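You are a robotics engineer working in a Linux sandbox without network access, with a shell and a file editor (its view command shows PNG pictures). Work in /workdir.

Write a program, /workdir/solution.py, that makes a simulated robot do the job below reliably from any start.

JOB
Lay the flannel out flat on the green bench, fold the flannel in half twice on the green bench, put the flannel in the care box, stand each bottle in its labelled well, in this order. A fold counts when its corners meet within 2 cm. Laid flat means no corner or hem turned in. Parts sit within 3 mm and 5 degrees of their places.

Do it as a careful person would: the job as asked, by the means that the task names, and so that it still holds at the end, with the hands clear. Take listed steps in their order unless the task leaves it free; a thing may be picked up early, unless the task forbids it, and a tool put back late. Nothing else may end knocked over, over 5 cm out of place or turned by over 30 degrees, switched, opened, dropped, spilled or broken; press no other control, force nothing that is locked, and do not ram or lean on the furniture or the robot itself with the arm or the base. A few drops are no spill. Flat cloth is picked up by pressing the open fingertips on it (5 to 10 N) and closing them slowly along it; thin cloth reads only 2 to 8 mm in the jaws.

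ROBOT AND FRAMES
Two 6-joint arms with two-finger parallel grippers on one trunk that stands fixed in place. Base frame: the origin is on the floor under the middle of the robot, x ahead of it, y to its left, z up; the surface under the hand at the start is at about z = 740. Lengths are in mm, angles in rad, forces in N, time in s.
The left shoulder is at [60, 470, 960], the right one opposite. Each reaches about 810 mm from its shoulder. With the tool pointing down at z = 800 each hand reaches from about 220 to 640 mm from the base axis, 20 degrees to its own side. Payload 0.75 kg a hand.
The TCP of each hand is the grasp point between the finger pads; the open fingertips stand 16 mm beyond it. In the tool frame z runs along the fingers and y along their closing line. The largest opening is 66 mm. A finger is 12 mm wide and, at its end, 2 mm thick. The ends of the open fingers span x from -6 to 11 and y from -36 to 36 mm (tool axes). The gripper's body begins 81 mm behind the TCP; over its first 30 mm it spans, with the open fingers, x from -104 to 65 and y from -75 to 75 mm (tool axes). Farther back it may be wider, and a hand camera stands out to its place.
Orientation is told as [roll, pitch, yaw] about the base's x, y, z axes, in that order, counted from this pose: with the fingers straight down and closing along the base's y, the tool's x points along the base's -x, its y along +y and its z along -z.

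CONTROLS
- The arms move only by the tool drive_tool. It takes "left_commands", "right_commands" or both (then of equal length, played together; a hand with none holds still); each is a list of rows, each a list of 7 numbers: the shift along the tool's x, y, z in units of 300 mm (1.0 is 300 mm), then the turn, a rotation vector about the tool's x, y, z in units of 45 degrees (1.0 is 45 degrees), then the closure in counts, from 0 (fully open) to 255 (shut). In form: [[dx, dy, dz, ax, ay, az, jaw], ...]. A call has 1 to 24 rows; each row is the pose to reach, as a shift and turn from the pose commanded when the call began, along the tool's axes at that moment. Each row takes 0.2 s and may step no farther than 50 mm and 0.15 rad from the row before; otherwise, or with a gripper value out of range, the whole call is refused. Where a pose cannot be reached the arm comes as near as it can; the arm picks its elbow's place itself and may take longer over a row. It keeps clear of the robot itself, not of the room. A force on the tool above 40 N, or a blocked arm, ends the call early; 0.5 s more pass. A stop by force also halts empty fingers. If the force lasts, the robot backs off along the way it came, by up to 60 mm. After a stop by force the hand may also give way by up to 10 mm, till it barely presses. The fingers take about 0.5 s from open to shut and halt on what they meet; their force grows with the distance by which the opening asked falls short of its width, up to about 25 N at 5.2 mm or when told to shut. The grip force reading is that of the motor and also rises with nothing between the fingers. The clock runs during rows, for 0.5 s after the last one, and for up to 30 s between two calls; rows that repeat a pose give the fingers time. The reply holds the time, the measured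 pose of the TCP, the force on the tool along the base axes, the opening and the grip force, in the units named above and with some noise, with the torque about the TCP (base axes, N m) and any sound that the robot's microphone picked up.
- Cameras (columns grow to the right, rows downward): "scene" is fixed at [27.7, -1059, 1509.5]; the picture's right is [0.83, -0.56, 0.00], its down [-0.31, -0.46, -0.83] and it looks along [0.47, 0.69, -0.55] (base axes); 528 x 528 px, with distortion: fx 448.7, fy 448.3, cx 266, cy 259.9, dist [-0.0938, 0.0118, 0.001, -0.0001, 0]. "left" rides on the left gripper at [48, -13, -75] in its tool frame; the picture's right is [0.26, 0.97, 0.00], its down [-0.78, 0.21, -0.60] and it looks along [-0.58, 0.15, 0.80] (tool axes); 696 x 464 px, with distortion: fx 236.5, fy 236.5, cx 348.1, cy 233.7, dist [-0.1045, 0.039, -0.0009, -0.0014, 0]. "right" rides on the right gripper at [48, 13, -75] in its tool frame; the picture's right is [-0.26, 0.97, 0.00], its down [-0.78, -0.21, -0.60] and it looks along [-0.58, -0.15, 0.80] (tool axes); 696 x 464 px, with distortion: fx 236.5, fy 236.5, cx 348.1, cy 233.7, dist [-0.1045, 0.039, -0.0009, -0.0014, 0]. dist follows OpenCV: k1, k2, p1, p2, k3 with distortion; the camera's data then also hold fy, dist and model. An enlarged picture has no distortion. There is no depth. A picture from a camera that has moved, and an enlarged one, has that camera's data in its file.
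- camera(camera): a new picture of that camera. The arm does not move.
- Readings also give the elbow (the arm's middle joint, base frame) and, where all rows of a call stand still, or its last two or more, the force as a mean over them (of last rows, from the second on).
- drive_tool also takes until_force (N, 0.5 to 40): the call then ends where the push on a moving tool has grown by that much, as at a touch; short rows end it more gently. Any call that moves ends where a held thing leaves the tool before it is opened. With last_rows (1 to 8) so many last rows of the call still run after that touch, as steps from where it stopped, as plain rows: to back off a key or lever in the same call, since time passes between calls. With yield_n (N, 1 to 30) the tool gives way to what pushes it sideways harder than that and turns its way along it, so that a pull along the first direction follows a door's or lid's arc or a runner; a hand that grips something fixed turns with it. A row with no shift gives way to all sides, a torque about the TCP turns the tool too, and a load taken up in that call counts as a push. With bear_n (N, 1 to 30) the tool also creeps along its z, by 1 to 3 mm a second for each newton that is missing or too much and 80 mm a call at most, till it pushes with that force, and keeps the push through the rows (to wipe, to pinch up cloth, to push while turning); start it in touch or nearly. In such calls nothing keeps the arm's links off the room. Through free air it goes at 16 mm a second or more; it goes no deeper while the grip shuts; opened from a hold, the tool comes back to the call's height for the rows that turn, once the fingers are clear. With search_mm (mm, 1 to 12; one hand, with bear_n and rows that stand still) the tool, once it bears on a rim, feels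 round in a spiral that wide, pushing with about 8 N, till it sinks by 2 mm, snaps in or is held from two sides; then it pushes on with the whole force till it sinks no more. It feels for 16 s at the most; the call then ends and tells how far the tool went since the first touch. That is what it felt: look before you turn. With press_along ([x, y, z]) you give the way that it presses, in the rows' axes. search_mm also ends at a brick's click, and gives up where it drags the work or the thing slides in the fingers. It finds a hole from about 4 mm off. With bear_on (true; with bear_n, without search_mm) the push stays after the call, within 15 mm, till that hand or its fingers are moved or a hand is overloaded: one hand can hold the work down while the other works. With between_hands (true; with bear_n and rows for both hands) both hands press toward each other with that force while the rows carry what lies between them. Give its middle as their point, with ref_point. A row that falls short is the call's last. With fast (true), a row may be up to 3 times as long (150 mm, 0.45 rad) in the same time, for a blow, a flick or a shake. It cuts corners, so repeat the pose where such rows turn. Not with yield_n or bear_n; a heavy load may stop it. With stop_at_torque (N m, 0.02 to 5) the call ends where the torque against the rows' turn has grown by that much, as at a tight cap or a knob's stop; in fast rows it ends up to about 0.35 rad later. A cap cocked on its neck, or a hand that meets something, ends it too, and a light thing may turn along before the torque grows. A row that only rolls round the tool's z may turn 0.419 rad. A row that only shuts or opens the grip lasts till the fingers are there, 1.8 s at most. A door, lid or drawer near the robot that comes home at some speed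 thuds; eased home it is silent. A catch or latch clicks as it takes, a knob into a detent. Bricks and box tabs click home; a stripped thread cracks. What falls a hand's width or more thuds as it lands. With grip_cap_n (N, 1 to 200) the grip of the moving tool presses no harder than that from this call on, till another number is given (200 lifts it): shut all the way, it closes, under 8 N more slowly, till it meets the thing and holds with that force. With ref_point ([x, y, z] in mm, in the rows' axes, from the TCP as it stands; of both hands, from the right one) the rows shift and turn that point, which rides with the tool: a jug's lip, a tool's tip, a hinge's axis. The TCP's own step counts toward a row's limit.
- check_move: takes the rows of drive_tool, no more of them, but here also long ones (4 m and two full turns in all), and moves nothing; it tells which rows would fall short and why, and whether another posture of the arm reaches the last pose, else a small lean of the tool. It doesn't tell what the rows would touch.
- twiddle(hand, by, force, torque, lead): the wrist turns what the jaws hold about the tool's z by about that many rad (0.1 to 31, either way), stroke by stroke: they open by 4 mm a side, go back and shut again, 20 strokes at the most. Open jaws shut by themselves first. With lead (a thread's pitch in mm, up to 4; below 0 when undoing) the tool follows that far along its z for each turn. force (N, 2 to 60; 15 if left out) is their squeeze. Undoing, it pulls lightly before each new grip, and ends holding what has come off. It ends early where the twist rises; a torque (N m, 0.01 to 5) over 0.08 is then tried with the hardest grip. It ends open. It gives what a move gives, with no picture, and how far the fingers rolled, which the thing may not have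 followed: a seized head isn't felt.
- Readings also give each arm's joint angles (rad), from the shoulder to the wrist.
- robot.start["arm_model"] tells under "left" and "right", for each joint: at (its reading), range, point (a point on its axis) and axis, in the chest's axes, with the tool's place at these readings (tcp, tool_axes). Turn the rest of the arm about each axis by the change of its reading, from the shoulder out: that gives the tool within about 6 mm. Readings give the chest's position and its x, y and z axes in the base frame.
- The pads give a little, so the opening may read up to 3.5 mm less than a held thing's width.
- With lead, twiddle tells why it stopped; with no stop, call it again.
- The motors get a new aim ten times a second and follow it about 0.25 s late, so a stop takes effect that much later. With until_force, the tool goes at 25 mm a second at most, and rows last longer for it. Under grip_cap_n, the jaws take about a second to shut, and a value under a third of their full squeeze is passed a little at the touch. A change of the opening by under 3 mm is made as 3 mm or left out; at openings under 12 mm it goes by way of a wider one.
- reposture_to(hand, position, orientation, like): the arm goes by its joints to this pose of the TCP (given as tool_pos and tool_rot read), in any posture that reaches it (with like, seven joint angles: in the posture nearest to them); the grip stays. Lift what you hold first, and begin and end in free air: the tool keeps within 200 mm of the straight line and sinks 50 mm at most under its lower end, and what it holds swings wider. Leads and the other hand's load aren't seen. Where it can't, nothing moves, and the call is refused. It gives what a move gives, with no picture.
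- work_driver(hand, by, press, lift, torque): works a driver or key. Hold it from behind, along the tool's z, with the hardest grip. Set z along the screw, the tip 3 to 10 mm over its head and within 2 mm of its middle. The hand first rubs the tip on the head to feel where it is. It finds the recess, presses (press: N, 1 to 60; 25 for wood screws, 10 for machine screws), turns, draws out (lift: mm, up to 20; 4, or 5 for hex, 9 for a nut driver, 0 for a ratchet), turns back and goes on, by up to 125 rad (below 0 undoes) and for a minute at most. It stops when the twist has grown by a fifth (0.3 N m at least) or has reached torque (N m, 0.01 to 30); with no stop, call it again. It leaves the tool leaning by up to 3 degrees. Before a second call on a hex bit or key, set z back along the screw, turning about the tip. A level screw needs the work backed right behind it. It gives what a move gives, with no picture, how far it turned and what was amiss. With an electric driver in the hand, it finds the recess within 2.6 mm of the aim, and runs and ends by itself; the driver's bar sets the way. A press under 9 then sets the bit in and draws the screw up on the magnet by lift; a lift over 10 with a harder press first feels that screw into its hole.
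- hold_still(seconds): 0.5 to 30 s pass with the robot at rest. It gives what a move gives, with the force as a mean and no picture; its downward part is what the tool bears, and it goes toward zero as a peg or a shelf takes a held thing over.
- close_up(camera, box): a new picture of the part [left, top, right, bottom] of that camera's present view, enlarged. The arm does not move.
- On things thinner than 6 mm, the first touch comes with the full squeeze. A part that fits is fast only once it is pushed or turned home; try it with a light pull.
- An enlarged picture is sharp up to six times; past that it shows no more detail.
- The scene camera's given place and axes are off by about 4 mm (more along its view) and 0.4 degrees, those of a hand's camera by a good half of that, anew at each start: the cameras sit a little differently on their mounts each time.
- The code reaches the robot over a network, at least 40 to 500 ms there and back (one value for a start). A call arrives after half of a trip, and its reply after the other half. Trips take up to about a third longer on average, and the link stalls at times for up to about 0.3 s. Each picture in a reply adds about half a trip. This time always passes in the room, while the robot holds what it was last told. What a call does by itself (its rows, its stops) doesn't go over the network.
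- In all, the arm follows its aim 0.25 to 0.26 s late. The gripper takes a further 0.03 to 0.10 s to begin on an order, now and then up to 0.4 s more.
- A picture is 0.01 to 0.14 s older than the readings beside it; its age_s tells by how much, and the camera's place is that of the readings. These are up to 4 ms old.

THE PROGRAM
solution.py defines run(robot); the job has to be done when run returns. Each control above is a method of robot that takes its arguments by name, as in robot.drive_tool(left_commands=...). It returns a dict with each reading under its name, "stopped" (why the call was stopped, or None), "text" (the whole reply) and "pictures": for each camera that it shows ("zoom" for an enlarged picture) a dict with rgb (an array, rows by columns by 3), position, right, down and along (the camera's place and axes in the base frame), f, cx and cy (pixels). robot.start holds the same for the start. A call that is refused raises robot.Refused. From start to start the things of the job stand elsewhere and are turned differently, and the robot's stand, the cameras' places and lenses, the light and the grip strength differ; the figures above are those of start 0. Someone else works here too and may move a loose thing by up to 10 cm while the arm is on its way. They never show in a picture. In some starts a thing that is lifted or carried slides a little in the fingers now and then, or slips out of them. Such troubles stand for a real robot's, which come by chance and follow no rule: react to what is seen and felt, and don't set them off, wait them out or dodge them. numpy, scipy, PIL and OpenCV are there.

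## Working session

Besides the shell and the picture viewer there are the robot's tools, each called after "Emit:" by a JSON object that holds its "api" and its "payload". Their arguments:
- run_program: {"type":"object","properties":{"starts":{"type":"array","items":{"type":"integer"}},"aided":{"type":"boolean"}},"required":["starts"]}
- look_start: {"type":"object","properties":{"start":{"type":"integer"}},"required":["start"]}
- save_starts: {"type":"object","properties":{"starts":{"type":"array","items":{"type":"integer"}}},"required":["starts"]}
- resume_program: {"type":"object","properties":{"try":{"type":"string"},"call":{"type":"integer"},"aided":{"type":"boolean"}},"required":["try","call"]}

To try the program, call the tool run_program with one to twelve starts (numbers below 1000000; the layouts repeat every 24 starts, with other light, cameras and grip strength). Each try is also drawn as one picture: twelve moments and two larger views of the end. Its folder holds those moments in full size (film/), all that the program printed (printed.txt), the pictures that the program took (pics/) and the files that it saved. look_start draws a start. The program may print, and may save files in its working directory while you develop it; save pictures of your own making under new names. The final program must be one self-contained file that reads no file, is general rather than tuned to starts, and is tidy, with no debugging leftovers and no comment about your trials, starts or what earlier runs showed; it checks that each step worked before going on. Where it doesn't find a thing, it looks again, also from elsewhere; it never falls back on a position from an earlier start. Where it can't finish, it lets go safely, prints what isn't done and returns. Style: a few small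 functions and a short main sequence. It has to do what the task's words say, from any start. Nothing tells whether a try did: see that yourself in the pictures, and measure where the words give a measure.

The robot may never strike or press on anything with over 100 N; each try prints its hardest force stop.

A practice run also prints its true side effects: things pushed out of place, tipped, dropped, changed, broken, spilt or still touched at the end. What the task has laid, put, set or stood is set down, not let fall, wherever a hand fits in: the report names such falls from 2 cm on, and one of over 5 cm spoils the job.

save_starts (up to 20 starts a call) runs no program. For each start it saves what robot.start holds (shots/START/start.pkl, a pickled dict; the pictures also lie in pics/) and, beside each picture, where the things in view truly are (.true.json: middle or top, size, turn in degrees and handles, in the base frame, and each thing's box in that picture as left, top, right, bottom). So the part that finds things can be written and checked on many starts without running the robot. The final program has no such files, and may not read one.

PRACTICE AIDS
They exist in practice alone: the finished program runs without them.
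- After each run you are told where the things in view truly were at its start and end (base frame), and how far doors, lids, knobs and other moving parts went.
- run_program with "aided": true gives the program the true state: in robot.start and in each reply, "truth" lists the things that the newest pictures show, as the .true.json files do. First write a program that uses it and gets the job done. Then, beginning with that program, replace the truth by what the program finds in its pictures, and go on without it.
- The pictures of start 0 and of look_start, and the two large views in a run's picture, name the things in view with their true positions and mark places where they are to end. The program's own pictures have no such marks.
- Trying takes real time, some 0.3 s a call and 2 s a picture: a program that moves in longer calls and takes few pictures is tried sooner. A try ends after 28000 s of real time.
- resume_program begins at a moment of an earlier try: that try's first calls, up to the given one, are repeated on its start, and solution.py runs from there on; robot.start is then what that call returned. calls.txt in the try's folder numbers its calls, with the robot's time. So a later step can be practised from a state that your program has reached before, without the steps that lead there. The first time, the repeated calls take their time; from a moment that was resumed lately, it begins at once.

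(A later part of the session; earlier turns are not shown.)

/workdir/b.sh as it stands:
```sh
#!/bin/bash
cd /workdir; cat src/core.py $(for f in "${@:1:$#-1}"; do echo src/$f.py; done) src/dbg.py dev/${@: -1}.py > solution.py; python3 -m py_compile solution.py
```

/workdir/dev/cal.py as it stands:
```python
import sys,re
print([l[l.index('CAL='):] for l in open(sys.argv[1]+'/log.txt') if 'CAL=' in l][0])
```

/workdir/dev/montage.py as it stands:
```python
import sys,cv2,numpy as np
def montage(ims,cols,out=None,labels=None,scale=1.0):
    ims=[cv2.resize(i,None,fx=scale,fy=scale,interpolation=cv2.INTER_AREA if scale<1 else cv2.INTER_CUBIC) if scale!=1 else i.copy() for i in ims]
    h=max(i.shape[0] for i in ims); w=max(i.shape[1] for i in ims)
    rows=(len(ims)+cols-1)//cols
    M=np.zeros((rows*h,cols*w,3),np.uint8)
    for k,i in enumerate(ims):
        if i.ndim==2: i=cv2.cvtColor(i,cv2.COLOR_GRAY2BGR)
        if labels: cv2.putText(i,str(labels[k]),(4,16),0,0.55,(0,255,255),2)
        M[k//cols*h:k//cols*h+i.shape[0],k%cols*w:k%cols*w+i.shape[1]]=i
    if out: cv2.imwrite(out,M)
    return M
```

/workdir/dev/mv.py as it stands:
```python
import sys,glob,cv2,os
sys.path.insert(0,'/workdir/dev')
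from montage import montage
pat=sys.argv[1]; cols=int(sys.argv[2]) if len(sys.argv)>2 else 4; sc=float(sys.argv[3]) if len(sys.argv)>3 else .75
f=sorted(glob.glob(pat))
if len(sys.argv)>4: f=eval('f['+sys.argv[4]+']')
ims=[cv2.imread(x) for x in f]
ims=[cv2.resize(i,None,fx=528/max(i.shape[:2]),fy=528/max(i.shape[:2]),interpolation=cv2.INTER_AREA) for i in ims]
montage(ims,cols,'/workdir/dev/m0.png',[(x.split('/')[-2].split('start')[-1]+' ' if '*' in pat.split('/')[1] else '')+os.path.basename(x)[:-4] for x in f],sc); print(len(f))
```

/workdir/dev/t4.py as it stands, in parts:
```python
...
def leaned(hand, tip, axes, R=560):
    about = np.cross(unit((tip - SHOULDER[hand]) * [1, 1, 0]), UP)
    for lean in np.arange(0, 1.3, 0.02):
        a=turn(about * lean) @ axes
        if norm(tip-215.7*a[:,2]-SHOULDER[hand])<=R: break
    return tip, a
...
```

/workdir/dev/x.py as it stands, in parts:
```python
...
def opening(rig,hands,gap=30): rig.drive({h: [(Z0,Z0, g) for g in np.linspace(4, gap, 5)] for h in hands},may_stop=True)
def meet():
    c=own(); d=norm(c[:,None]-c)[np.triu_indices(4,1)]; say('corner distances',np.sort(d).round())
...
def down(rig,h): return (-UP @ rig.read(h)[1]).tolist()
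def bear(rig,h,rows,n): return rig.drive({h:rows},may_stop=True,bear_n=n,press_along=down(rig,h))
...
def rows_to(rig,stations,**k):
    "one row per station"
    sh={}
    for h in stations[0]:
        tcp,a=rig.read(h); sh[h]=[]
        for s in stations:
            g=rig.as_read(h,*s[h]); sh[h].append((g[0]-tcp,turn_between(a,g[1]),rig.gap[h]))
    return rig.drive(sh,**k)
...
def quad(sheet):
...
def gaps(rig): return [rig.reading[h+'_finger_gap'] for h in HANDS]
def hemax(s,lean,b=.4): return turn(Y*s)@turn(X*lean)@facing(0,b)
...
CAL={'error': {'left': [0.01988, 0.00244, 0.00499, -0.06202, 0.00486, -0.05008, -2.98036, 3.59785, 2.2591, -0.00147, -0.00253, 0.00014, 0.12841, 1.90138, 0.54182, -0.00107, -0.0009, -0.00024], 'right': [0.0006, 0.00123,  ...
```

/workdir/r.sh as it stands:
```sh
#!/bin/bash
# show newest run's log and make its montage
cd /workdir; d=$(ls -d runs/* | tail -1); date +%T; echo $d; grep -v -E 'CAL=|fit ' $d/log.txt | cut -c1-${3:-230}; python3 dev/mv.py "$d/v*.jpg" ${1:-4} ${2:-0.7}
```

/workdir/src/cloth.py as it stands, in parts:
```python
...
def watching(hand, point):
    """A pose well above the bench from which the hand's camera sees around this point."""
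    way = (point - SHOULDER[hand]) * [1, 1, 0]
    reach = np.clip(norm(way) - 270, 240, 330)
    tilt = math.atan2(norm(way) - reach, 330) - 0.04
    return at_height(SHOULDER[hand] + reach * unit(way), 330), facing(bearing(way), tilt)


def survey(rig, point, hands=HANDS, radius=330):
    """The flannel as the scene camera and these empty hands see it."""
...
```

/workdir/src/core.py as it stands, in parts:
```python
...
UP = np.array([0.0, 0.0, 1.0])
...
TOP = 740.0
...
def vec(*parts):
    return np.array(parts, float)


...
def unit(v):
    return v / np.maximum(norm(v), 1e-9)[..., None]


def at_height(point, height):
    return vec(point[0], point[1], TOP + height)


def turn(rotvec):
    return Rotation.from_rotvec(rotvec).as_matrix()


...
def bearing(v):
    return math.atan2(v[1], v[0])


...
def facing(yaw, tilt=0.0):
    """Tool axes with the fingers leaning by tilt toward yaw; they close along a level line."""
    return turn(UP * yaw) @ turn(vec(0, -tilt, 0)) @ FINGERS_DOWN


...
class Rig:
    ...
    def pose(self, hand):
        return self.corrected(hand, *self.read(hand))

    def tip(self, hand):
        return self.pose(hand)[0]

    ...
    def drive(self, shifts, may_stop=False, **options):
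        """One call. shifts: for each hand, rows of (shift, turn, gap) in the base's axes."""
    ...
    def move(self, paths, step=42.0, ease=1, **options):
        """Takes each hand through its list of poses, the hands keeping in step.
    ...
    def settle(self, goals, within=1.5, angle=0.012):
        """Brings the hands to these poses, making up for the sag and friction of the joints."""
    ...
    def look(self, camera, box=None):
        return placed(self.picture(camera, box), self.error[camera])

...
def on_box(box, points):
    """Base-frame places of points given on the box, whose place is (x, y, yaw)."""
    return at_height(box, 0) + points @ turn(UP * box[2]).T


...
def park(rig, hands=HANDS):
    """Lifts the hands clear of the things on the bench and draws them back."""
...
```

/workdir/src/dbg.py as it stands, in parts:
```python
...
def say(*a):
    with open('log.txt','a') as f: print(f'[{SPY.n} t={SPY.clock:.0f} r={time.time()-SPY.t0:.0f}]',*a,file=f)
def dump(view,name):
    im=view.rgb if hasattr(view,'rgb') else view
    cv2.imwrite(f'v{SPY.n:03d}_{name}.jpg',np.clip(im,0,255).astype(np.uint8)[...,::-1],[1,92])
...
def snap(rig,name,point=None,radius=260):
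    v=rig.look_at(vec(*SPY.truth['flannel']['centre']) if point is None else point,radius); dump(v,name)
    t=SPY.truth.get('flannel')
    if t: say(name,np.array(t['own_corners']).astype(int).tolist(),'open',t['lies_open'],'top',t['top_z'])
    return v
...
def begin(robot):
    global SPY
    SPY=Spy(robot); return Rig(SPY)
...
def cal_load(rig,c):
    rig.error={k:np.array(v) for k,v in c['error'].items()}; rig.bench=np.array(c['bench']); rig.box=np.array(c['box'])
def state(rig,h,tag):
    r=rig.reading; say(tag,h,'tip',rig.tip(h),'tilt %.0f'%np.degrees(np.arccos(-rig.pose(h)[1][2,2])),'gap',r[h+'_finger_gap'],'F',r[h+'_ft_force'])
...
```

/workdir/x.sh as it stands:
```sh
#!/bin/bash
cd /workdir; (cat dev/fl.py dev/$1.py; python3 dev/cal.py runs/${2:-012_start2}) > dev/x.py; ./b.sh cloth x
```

View /workdir/dev/m0.png

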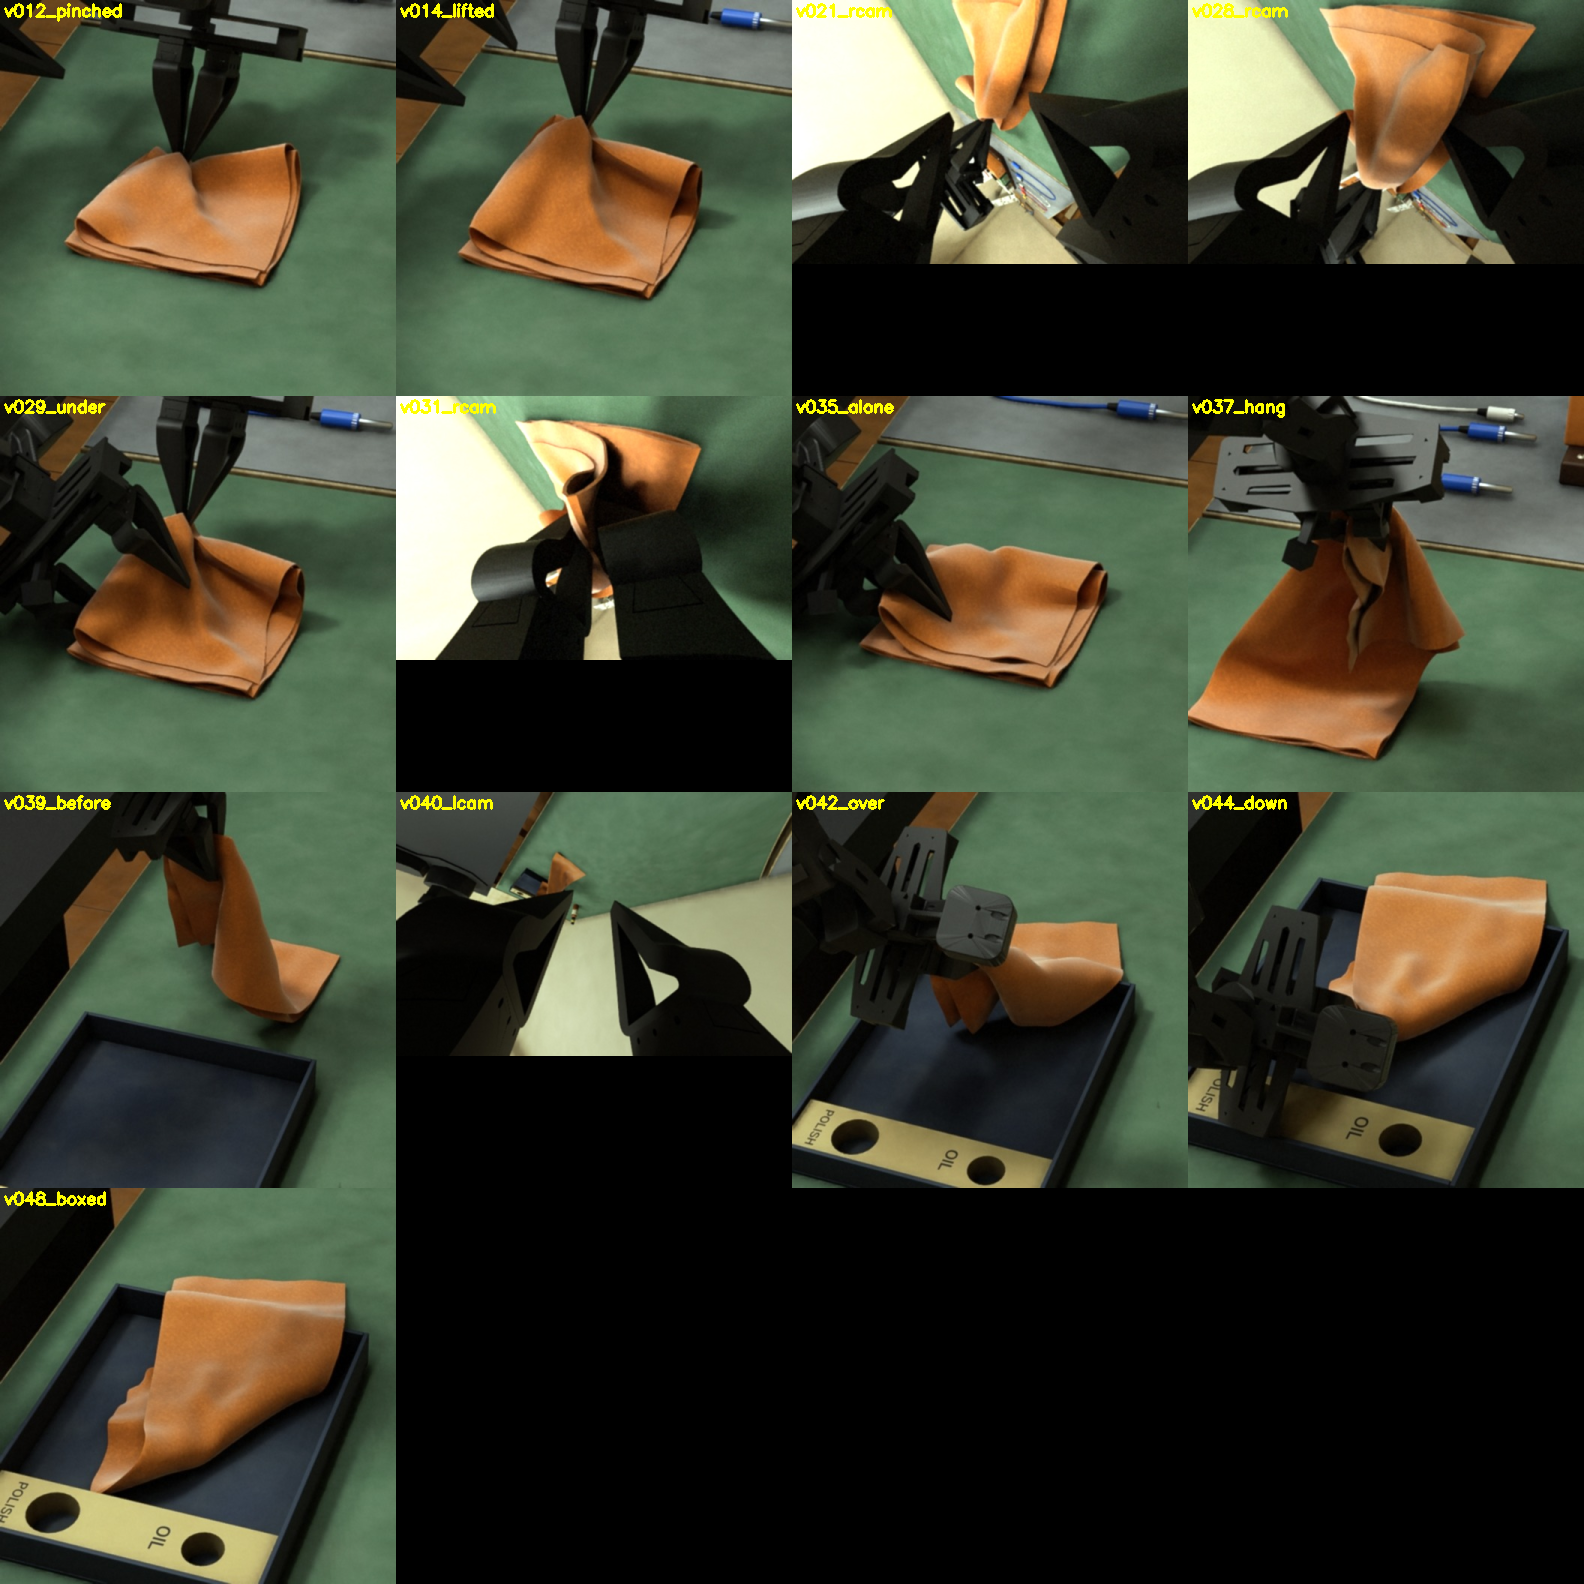

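```bash
cd /workdir; cat > dev/e31.py <<'EOF'
def run(robot):
    rig=begin(robot); cal_load(rig,CAL); B=.3
    c=quad(survey(rig,vec(380,120,740))); say(c[:,:2].tolist()); meet()
    m=c.mean(0); h='left'; rig.gap[h]=66
    y0=-.75+math.pi/2
    A=facing(y0); rig.move({h:[(at_height(m,120),A),(at_height(m,30),A)]}); rig.settle({h:(at_height(m,20),A)})
    bear(rig,h,[(Z0,Z0,66)]*10,4); state(rig,h,'press'); snap(rig,'pressed',None,130); meet()
    t=rig.tip(h)
    for half in range(2):
        st=[{h:(at_height(t+X*40*f,t[2]-TOP),facing(y0-math.pi*f))} for f in (half+np.arange(1,17)/16)/2]
        rows_to(rig,st,may_stop=True,bear_n=4,press_along=down(rig,h)); state(rig,h,'turned'); snap(rig,'turned',None,130); meet()
    say(rig.reading['left_joint angles'])
    rig.move({h:[(at_height(rig.tip(h),100),rig.pose(h)[1])]}); snap(rig,'free',None,130); meet()
    c=quad(survey(rig,vec(420,120,740))); say(c[:,:2].tolist()); meet()
EOF
./x.sh e31
```

```text
(no output)
```

Emit:
{"api": "resume_program", "payload": {"try": "040_start2", "call": 313, "aided": true}}

```text
start 2: the program ran to its end; ended at 523 s after 20 calls; force stops 0; side effects: none; picture: runs/042_start2/film.png
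truly, at the start (base frame, mm): flannel middle [394.0, 102.0, 763.0], its own corners [[455.0, 103.0, 741.0], [478.0, 40.0, 763.0], [357.0, 38.0, 741.0], [364.0, 232.0, 741.0]], 24% lying open; green bench top [498.0, -130.0, 740.0], turned -90.0 degrees; care box top [368.0, -394.0, 744.0], turned -90.0 degrees; polish bottle middle [616.0, -368.0, 791.0], turned 53.0 degrees; oil bottle middle [696.0, -484.0, 785.0], turned -8.0 degrees; care box middle [368.0, -420.0, 756.0], turned -90.0 degrees
truly, at the end (base frame, mm): flannel middle [428.0, 127.0, 744.0], its own corners [[360.0, 202.0, 750.0], [364.0, 207.0, 748.0], [363.0, 203.0, 741.0], [361.0, 200.0, 741.0]], 26% lying open; green bench top [498.0, -130.0, 740.0], turned -90.0 degrees; care box top [368.0, -394.0, 744.0], turned -90.0 degrees; polish bottle middle [616.0, -368.0, 791.0], turned 53.0 degrees; oil bottle middle [696.0, -484.0, 785.0], turned -8.0 degrees; care box middle [368.0, -420.0, 756.0], turned -90.0 degrees; blue plug middle [416.0, 540.0, 747.0], turned -90.0 degrees
```

```bash
cd /workdir; ./r.sh 4 0.75
```

```text
14:12:55
runs/042_start2
[5 t=495 r=6] [[306.25146484375, 50.968727111816406], [451.74737548828125, 44.92317199707031], [461.8568115234375, 198.7161865234375], [311.1465148925781, 204.6626739501953]]
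[5 t=495 r=6] corner distances [ 2.  6. 11. 12. 12. 13.]
[8 t=505 r=15] press left tip [383.3 124.6 743.6] tilt 0 gap 66.0 F [-1.4, 2.2, 10.8]
[9 t=505 r=16] pressed [[454, 48, 756], [450, 45, 757], [451, 47, 742], [453, 49, 741]] open 0.26 top 759.0
[9 t=505 r=16] corner distances [ 3.  5. 14. 15. 15. 17.]
[10 t=510 r=31] turned left tip [400.  124.  743.8] tilt 0 gap 65.7 F [-8.7, 8.3, 7.4]
[11 t=510 r=33] turned [[331, 55, 751], [326, 58, 750], [330, 57, 741], [333, 55, 741]] open 0.26 top 757.0
[11 t=510 r=33] corner distances [ 4.  6. 10. 10. 10. 12.]
[12 t=514 r=49] turned left tip [424.9 126.4 743.9] tilt 0 gap 65.7 F [-7.8, 9.3, 7.7]
[13 t=514 r=51] turned [[362, 199, 750], [366, 204, 748], [364, 200, 741], [363, 197, 741]] open 0.26 top 757.0
[13 t=514 r=51] corner distances [ 3.  7.  8.  9.  9. 10.]
[13 t=514 r=51] [0.778, 0.805, 0.0, 1.354, -0.068, 0.974, -1.606]
[15 t=516 r=57] free [[360, 202, 750], [364, 207, 748], [363, 203, 741], [361, 200, 741]] open 0.26 top 756.0
[15 t=516 r=57] corner distances [ 4.  7.  8.  9. 10. 10.]
[20 t=522 r=66] [[349.80462646484375, 53.35432434082031], [499.368896484375, 50.80979537963867], [503.3204345703125, 200.29248046875], [355.53900146484375, 207.83961486816406]]
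[20 t=522 r=66] corner distances [ 4.  7.  8.  9. 10. 10.]
4
```

View /workdir/dev/m0.png

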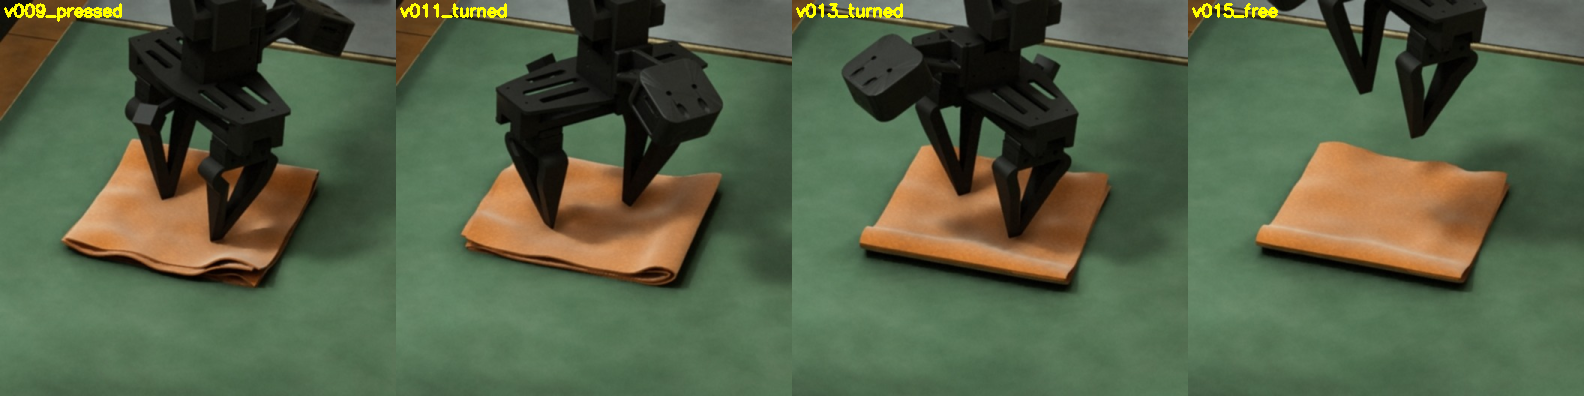

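```bash
cd /workdir; tail -3 runs/042_start2/calls.txt | cut -c1-150; cat dev/t4.py | head -50; cat > dev/e32.py <<'EOF'
def run(robot):
    rig=begin(robot); cal_load(rig,CAL); B=.0
    c=quad(survey(rig,vec(420,120,740))); say(c[:,:2].tolist()); meet()
    k=(c[0]+c[1])/2; inw=np.cross(UP,unit(c[1]-c[0])); psi=bearing(inw)-math.pi/2
    def ax(psi,lean): return turn(UP*psi)@hemax(0,lean,B)
    A=ax(psi,.95); n=A[:,1]*np.sign(A[2,1]); G=50
    def by_lower(i,z): return at_height(k+i*inw,z)+G/2*n,A
    L=facing(bearing(-inw),.4); p=k+80*inw; rig.gap['right']=G; rig.gap['left']=66
    rig.move({'left':[(at_height(p,120),L),(at_height(p,30),L)],'right':[by_lower(-60,120),by_lower(-25,25)]})
    rig.settle({'left':(at_height(p,22),L),'right':by_lower(-20,8)})
    bear(rig,'left',[(Z0,Z0,66)]*10,4); state(rig,'left','press')
    h='right'; dump(rig.look(h),'rcam'); snap(rig,'pressed',None,130); meet()
    bear(rig,h,[(Z0,Z0,G)]*8,2); say('lower',rig.tip(h)-G/2*n,rig.reading['right_ft_force'])
    bear(rig,h,[(inw*d,Z0,G) for d in np.linspace(3,42,12)],2); say('lower',rig.tip(h)-G/2*n,rig.reading['right_ft_force']); dump(rig.look(h),'rcam'); snap(rig,'under',None,130); meet()
    gs=list(np.linspace(G,0,12))+[0,0]
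    rig.drive({h:[(-n*(G-x)*.3,Z0,x) for x in gs]},may_stop=True); say(gaps(rig)); dump(rig.look(h),'rcam'); snap(rig,'shut',None,130); meet(); state(rig,h,'shut')
    rig.move({'left':[(at_height(p+40*Y,120),L),watching('left',vec(380,0,740))]})
    t=rig.tip(h); box=rig.box
    def at(y,z,lean): return leaned(h,on_box(box,vec(0,y,z)),ax(box[2],lean))
    rig.move({h:[(at_height(t-30*inw,35),A),at(250,40,.95),at(150,62,.95)]},25,ease=5); snap(rig,'before',on_box(box,vec(0,160,30)),170); meet()
    rig.move({h:[at(70,62,.95),at(10,55,.9)]},15,ease=5); snap(rig,'over',on_box(box,vec(0,60,30)),170); meet()
    rig.move({h:[at(-35,45,.85),at(-58,24,.8)]},12,ease=5); snap(rig,'down',on_box(box,vec(0,0,20)),150); meet()
    opening(rig,[h],28); rig.move({h:[at(-95,58,.8),at(-105,130,.4)]},12); park(rig); snap(rig,'boxed',on_box(box,vec(0,0,20)),150); meet(); say(box)
EOF
./x.sh e32
```

```text
331 522.0 s camera
332 522.5 s camera
333 523.0 s close_up
import io,contextlib
with contextlib.redirect_stdout(io.StringIO()): exec(open('/workdir/dev/t3.py').read().split("if __name__")[0])
def leaned(hand, tip, axes, R=560):
    about = np.cross(unit((tip - SHOULDER[hand]) * [1, 1, 0]), UP)
    for lean in np.arange(0, 1.3, 0.02):
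        a=turn(about * lean) @ axes
        if norm(tip-215.7*a[:,2]-SHOULDER[hand])<=R: break
    return tip, a
def show(tag,poses):
    P={h:leaned(h,*p) for h,p in poses.items()}
    low={h:(balls(h,*P[h])[0][1:,2]-balls(h,*P[h])[1][1:]).min()-TOP for h in P}
    print(tag,rep(P),'lean',[round(float(norm(turn_between(poses[h][1],P[h][1]))),2) for h in P],'low',[int(v) for v in low.values()])
if __name__=='__main__':
  for tn,tf in ((.7,0),(.6,0),(.5,0)):
    for y in (55,70): show(f'pinch {tn} {y}',pair(vec(388,y,0),0,0,0,tn,tf,62))
  for ys in ((190,-25),(150,-65)):
    for f,z in ((0,175),(.7,95),(1,15)): 
        y=ys[0]+f*(ys[1]-ys[0]); show(f'-y {y:.0f} {z}',pair(vec(388,y,0),z,0,0,.6,0,62))
  for ys in ((-80,135),(-40,175)):
    for f,z in ((0,175),(.7,95),(1,15)): 
        y=ys[0]+f*(ys[1]-ys[0]); show(f'+y {y:.0f} {z}',pair(vec(388,y,0),z,0,0,.6,0,62))
  for rot in (0,30,60,90):
    t=rot/90
    R=turn(UP*math.radians(rot)); mid=vec(388,60,0)*(1-t)+vec(540,10,0)*t
    show(f'rot {rot}',{'left':(at_height(mid+R@vec(62,0,0),190),R@facing(0,-.35*t)),'right':(at_height(mid-R@vec(62,0,0),190),R@facing(0,.65-.3*t))})
  for x,z in ((460,150),(380,95),(320,15)):
    R=turn(UP*math.pi/2); mid=vec(x,10,0); L=turn(vec(0,-.3,0))
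    show(f'x {x}',{'left':(at_height(mid+R@vec(62,0,0),z),L@R@facing(0,-.35)),'right':(at_height(mid-R@vec(62,0,0),z),L@R@facing(0,.35))})
```

Emit:
{"api": "resume_program", "payload": {"try": "042_start2", "call": 333, "aided": true}}

```text
start 2: the program ran to its end; ended at 576 s after 32 calls; force stops 0; side effects: none; picture: runs/043_start2/film.png
truly, at the start (base frame, mm): flannel middle [394.0, 102.0, 763.0], its own corners [[455.0, 103.0, 741.0], [478.0, 40.0, 763.0], [357.0, 38.0, 741.0], [364.0, 232.0, 741.0]], 24% lying open; green bench top [498.0, -130.0, 740.0], turned -90.0 degrees; care box top [368.0, -394.0, 744.0], turned -90.0 degrees; polish bottle middle [616.0, -368.0, 791.0], turned 53.0 degrees; oil bottle middle [696.0, -484.0, 785.0], turned -8.0 degrees; care box middle [368.0, -420.0, 756.0], turned -90.0 degrees
truly, at the end (base frame, mm): flannel middle [367.0, -406.0, 748.0], its own corners [[297.0, -334.0, 754.0], [300.0, -329.0, 752.0], [300.0, -329.0, 746.0], [300.0, -330.0, 745.0]], 26% lying open; green bench top [498.0, -130.0, 740.0], turned -90.0 degrees; care box top [368.0, -397.0, 744.0], turned -90.0 degrees; polish bottle middle [616.0, -368.0, 791.0], turned 53.0 degrees; oil bottle middle [696.0, -484.0, 785.0], turned -8.0 degrees; blue plug middle [416.0, 540.0, 747.0], turned -90.0 degrees; care box middle [368.0, -423.0, 756.0], turned -90.0 degrees; blue lead middle [299.0, 600.0, 743.0]; blue plug middle [416.0, 660.0, 747.0], turned -90.0 degrees; white plug middle [410.0, 709.0, 746.0], turned -90.0 degrees
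```

```bash
cd /workdir; ./r.sh 4 0.75
```

```text
14:18:13
runs/043_start2
[5 t=525 r=5] [[349.7608947753906, 53.28810119628906], [499.4087219238281, 50.59624099731445], [503.2862854003906, 200.0028076171875], [355.46917724609375, 207.46107482910156]]
[5 t=525 r=5] corner distances [ 4.  7.  8.  9. 10. 10.]
[12 t=538 r=19] press left tip [426.  132.1 747.6] tilt 23 gap 65.7 F [-7.3, 5.9, 8.1]
[14 t=538 r=25] pressed [[362, 200, 750], [366, 205, 748], [365, 201, 741], [363, 198, 741]] open 0.27 top 755.0
[14 t=538 r=25] corner distances [ 4.  7.  8.  9. 10. 10.]
[15 t=542 r=38] lower [424.1  32.3 744.1] [-7.6, -7.6, 9.2]
[16 t=545 r=54] lower [429.2  68.5 744.1] [-7.5, -10.5, 6.7]
[18 t=545 r=60] under [[363, 200, 750], [366, 205, 748], [366, 200, 741], [364, 198, 741]] open 0.27 top 761.0
[18 t=545 r=60] corner distances [ 3.  6.  9.  9.  9. 10.]
[19 t=549 r=85] [65.7, 3.9]
[21 t=549 r=92] shut [[363, 199, 750], [366, 204, 748], [366, 200, 741], [364, 197, 741]] open 0.25 top 771.0
[21 t=549 r=92] corner distances [ 4.  6.  8.  9. 10. 10.]
[21 t=549 r=92] shut right tip [426.5  81.  754.3] tilt 55 gap 3.9 F [2.6, 1.3, 2.1]
[24 t=558 r=129] before [[295, -141, 749], [299, -135, 748], [299, -138, 741], [298, -140, 741]] open 0.23 top 815.0
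[24 t=558 r=129] corner distances [2. 7. 8. 9. 9. 9.]
[26 t=562 r=148] over [[293, -295, 773], [296, -294, 774], [296, -293, 770], [295, -293, 767]] open 0.2 top 818.0
[26 t=562 r=148] corner distances [3. 3. 4. 5. 7. 7.]
[28 t=566 r=161] down [[297, -334, 754], [300, -329, 752], [300, -329, 746], [300, -330, 745]] open 0.25 top 789.0
[28 t=566 r=161] corner distances [ 1.  6.  6.  7. 10. 10.]
[32 t=575 r=179] boxed [[297, -334, 754], [300, -329, 752], [300, -329, 746], [300, -330, 745]] open 0.26 top 759.0
[32 t=575 r=179] corner distances [ 1.  6.  6.  7. 10. 10.]
[32 t=575 r=179] [ 363.3 -394.4   -0. ]
10
```

View /workdir/dev/m0.png

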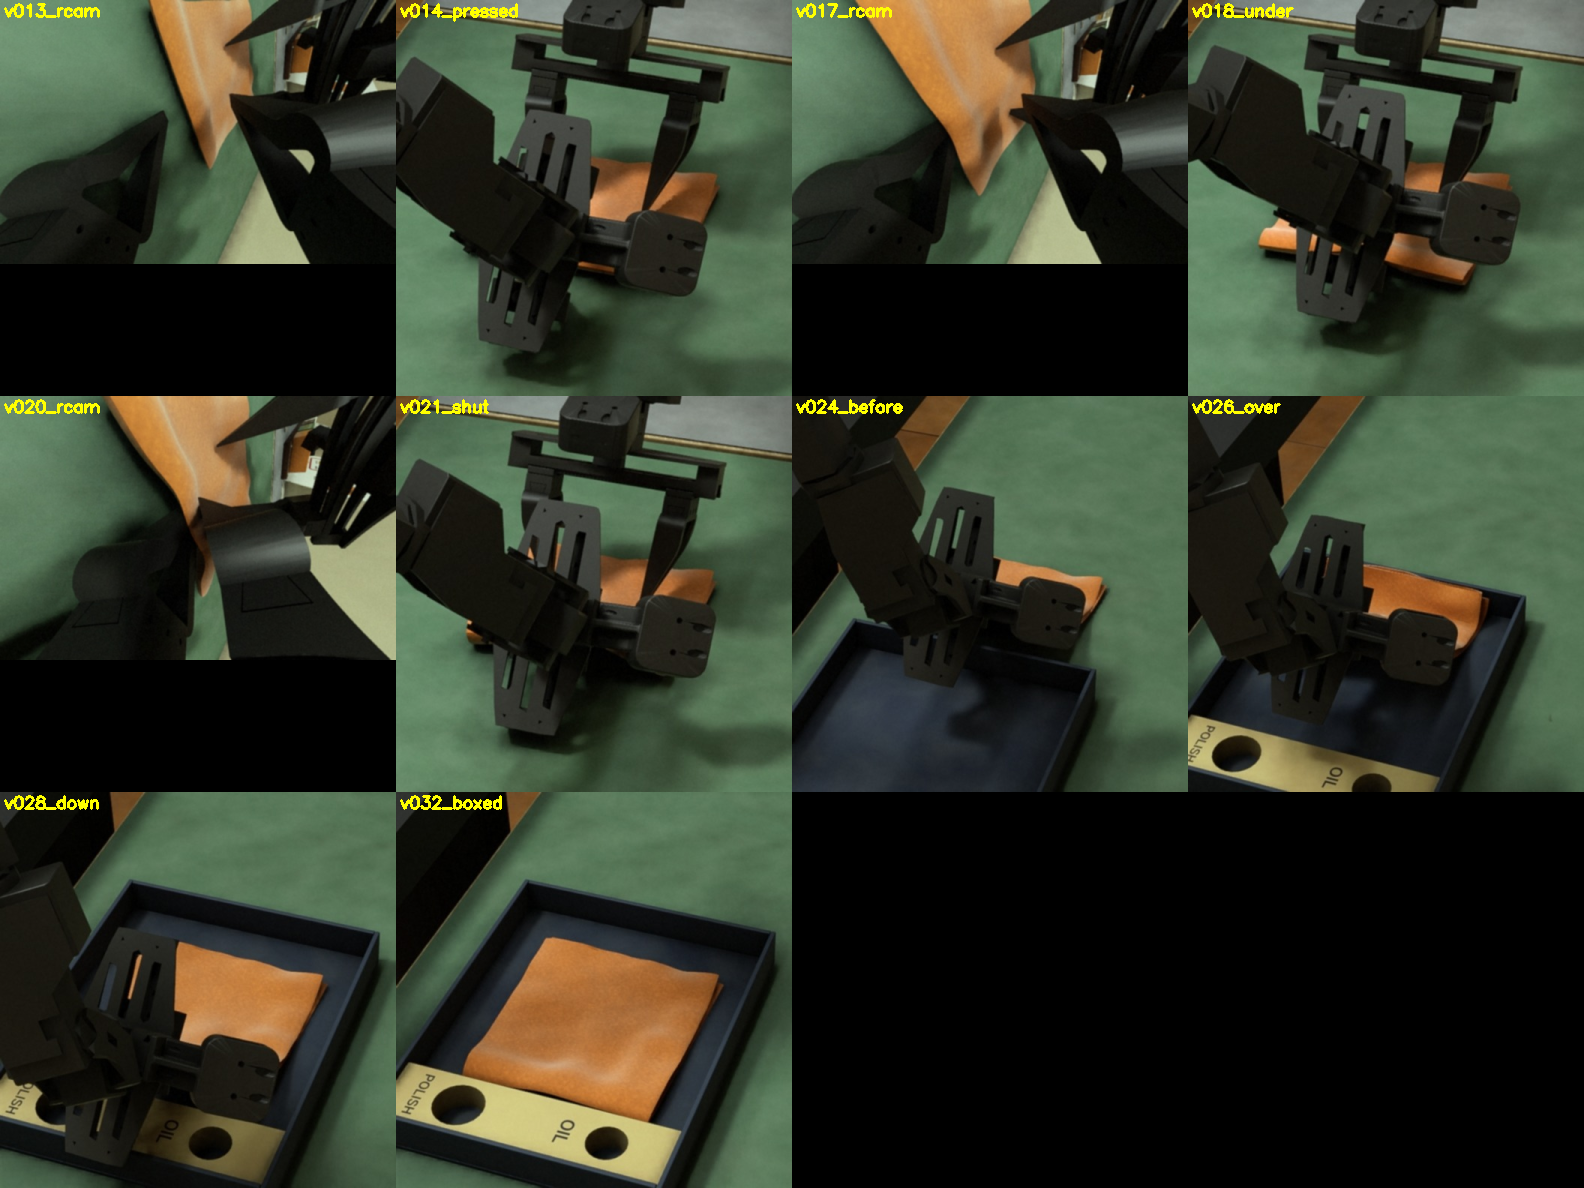

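```bash
cd /workdir; ls runs; for d in runs/01[0-9]_*; do echo $d $(ls $d | grep -c seen); done
```

```text
003_start0
004_start22
004_start46
005_start22
006_start0
006_start1
006_start12
006_start16
006_start18
006_start9
007_start0
007_start14
007_start18
007_start4
007_start8
007_start9
008_start0
008_start14
008_start19
008_start2
008_start4
008_start9
009_start2
010_start0
010_start12
010_start14
010_start19
010_start2
010_start4
010_start5
010_start9
011_start12
011_start2
012_start0
012_start12
012_start14
012_start2
012_start4
012_start9
013_start2
014_start2
015_start2
016_start2
017_start2
018_start2
019_start2
020_start2
021_start2
022_start2
023_start2
024_start2
025_start2
026_start2
027_start2
028_start2
029_start2
030_start2
031_start2
032_start2
033_start2
034_start2
035_start2
036_start2
037_start2
038_start2
039_start2
040_start2
041_start2
042_start2
043_start2
runs/010_start0 0
runs/010_start12 0
runs/010_start14 0
runs/010_start19 0
runs/010_start2 0
runs/010_start4 0
runs/010_start5 0
runs/010_start9 0
runs/011_start12 0
runs/011_start2 0
runs/012_start0 6
runs/012_start12 6
runs/012_start14 3
runs/012_start2 6
runs/012_start4 6
runs/012_start9 6
runs/013_start2 0
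runs/014_start2 0
runs/015_start2 0
runs/016_start2 0
runs/017_start2 0
runs/018_start2 0
runs/019_start2 0
```

```bash
cd /workdir; python3 dev/mv.py "runs/012_*/v*seen.jpg" 6 0.55; for d in runs/012_*; do echo == $d; grep -E 'area|pair|TROUBLE|stretch' $d/log.txt | cut -c1-200; done
```

```text
33
== runs/012_start0
[60 t=70 r=60] area 0.20
[79 t=113 r=147] area 0.45
[79 t=113 r=147] pair 1.7 2 [([353, 106], np.float64(0.15)), ([423, -158], np.float64(0.7))]
[97 t=148 r=235] stretch 226 [(240, 11, -11, 12), (255, 15, -11, 11), (270, 15, -7, 12), (283, 13, -12, 13), (289, 6, -17, 18)] gaps 2.4 2.1
[110 t=164 r=272] area 1.03
[110 t=164 r=272] pair 2.1 14 [([360, -94], np.float64(0.73)), ([629, -146], np.float64(0.74))]
[134 t=205 r=344] stretch 236 [(242, 8, -25, 26), (246, 4, -30, 32)] gaps 2.1 2.4
[149 t=222 r=386] area 1.00
[149 t=222 r=386] pair 2.2 2 [([323, 150], np.float64(0.52)), ([329, -139], np.float64(0.91))]
[167 t=260 r=452] stretch 234 [(242, 6, -14, 14), (247, 5, -19, 15)] gaps 2.4 2.4
[182 t=276 r=490] area 0.94
[182 t=276 r=491] pair 1.4 17 [([606, 132], np.float64(0.45)), ([348, 172], np.float64(0.55))]
[224 t=339 r=615] TROUBLE the fingers do not get hold of the flannel
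[233 t=349 r=631] area 0.89
== runs/012_start12
[60 t=77 r=64] area 0.26
[77 t=117 r=144] area 0.45
[77 t=117 r=144] pair 0.5 7 [([354, 73], np.float64(0.0)), ([425, -145], np.float64(0.45))]
[93 t=151 r=226] stretch 158 [(159, 3, -21, 22), (162, 3, -26, 28)] gaps 4.8 5.1
[104 t=171 r=276] area 0.28
[104 t=171 r=276] pair 0.0 14 [([483, 133], np.float64(0.15)), ([588, -64], np.float64(0.05))]
[157 t=260 r=479] stretch 156 [(171, 12, -10, 10), (188, 17, -10, 11), (203, 15, -11, 10), (219, 16, -11, 9), (235, 16, -10, 9), (250, 15, -11, 10), (265, 15, -10, 10), (277, 12, -12, 10), (287, 10, -
[171 t=278 r=527] area 0.44
[171 t=278 r=527] pair 1.2 11 [([450, 40], np.float64(0.83)), ([618, -150], np.float64(0.0))]
[194 t=333 r=643] stretch 197 [(207, 8, -8, 12), (224, 17, -10, 13), (232, 8, -12, 16), (240, 8, -18, 21), (245, 5, -21, 24)] gaps 2.7 2.4
[208 t=354 r=690] area 0.91
[208 t=354 r=691] pair 2.7 0 [([312, 103], np.float64(0.96)), ([372, -186], np.float64(0.98))]
[226 t=400 r=786] TROUBLE stopped in row 1 (left hand): the held thing left the tool; the commanded pose is now the measured one
[233 t=408 r=799] area 0.25
== runs/012_start14
[60 t=92 r=72] area 0.24
[80 t=143 r=163] area 0.25
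[80 t=143 r=163] pair 0.4 24 [([349, 105], np.float64(0.89)), ([460, -56], np.float64(0.28))]
[104 t=198 r=280] stretch 140 [(152, 11, -8, 14), (167, 15, -10, 14), (180, 13, -12, 14), (187, 6, -17, 20)] gaps 1.8 3.6
[116 t=216 r=327] area 0.55
[116 t=216 r=327] pair 1.3 9 [([585, 171], np.float64(0.89)), ([361, 50], np.float64(0.03))]
[138 t=268 r=424] TROUBLE stopped in row 1 (right hand): the held thing left the tool; the commanded pose is now the measured one
[143 t=273 r=440] TROUBLE the flannel is not to be seen
[148 t=278 r=452] TROUBLE the flannel is not to be seen
== runs/012_start2
[60 t=80 r=69] area 0.25
[75 t=118 r=141] area 0.51
[75 t=118 r=141] pair 1.9 3 [([546, 94], np.float64(0.53)), ([294, 43], np.float64(0.83))]
[114 t=178 r=258] TROUBLE the fingers do not get hold of the flannel
[122 t=185 r=274] area 0.54
[122 t=185 r=274] pair 2.0 2 [([543, 96], np.float64(0.45)), ([290, 37], np.float64(0.88))]
[141 t=228 r=365] TROUBLE stopped in row 8 (right hand): the held thing left the tool; the commanded pose is now the measured one
[148 t=234 r=375] area 0.52
[148 t=234 r=375] pair 1.5 0 [([534, 127], np.float64(0.02)), ([287, 22], np.float64(0.63))]
[175 t=282 r=482] stretch 226 [(240, 15, -12, 13), (257, 16, -12, 13), (272, 15, -11, 12), (285, 13, -12, 13), (295, 10, -15, 17), (304, 10, -20, 20), (310, 6, -23, 22)] gaps 3.3 2.4
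[187 t=298 r=517] area 0.41
[187 t=298 r=517] pair 2.0 9 [([467, 145], np.float64(0.62)), ([606, -94], np.float64(0.58))]
[209 t=342 r=600] stretch 237 [(245, 7, -16, 13), (253, 7, -19, 19), (257, 4, -22, 26)] gaps 1.5 2.7
[223 t=365 r=635] area 1.15
== runs/012_start4
[60 t=74 r=63] area 0.28
[79 t=111 r=131] area 0.20
[79 t=111 r=132] pair 1.1 21 [([501, 1], np.float64(0.92)), ([342, -121], np.float64(0.88))]
[106 t=156 r=240] stretch 138 [(147, 8, -11, 10), (162, 16, -11, 10), (179, 17, -11, 11), (193, 14, -13, 12), (203, 10, -14, 13), (214, 10, -18, 17), (222, 8, -22, 20), (228, 6, -26, 24)] gaps 2.7 4.9
[117 t=175 r=290] area 0.41
[117 t=175 r=290] pair 1.5 28 [([648, 69], np.float64(0.89)), ([448, -70], np.float64(0.73))]
[146 t=221 r=390] stretch 200 [(209, 8, -12, 8), (224, 15, -11, 9), (240, 16, -12, 9), (256, 16, -10, 9), (272, 15, -11, 10), (281, 9, -14, 13), (286, 5, -20, 17)] gaps 2.7 1.9
[158 t=236 r=423] area 0.89
[158 t=236 r=423] pair 2.2 0 [([456, 237], np.float64(0.98)), ([352, -55], np.float64(0.71))]
[177 t=272 r=488] stretch 252 [(259, 6, -14, 14), (266, 7, -13, 17)] gaps 2.3 1.8
[189 t=286 r=516] area 0.92
[189 t=286 r=516] pair 2.2 0 [([405, 183], np.float64(0.47)), ([351, -107], np.float64(0.95))]
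[207 t=325 r=617] stretch 247 [(255, 9, -14, 14), (261, 6, -18, 18)] gaps 2.3 2.0
[221 t=347 r=667] area 0.83
== runs/012_start9
[60 t=69 r=58] area 0.25
[77 t=105 r=121] area 0.49
[77 t=105 r=121] pair 1.6 2 [([302, 149], np.float64(0.0)), ([449, -80], np.float64(0.73))]
[92 t=139 r=223] stretch 225 [(236, 8, -11, 18), (244, 8, -12, 21), (249, 5, -18, 21)] gaps 3.4 6.2
[107 t=156 r=270] area 0.66
[107 t=156 r=270] pair 2.5 3 [([503, 236], np.float64(0.74)), ([455, -45], np.float64(0.91))]
[130 t=197 r=351] stretch 229 [(235, 5, -13, 19), (239, 4, -16, 24)] gaps 1.9 2.2
[144 t=212 r=382] area 1.01
[144 t=212 r=382] pair 1.9 2 [([383, 240], np.float64(0.98)), ([351, -30], np.float64(0.1))]
[159 t=246 r=446] stretch 231 [(241, 9, -10, 17), (248, 6, -14, 18)] gaps 2.2 1.9
[171 t=261 r=479] area 0.99
[171 t=261 r=479] pair 2.5 10 [([320, -45], np.float64(0.97)), ([599, -78], np.float64(0.69))]
[197 t=325 r=615] stretch 204 [(218, 14, -20, 27), (222, 4, -23, 32)] gaps 2.6 2.9
[210 t=345 r=658] area 0.83
```

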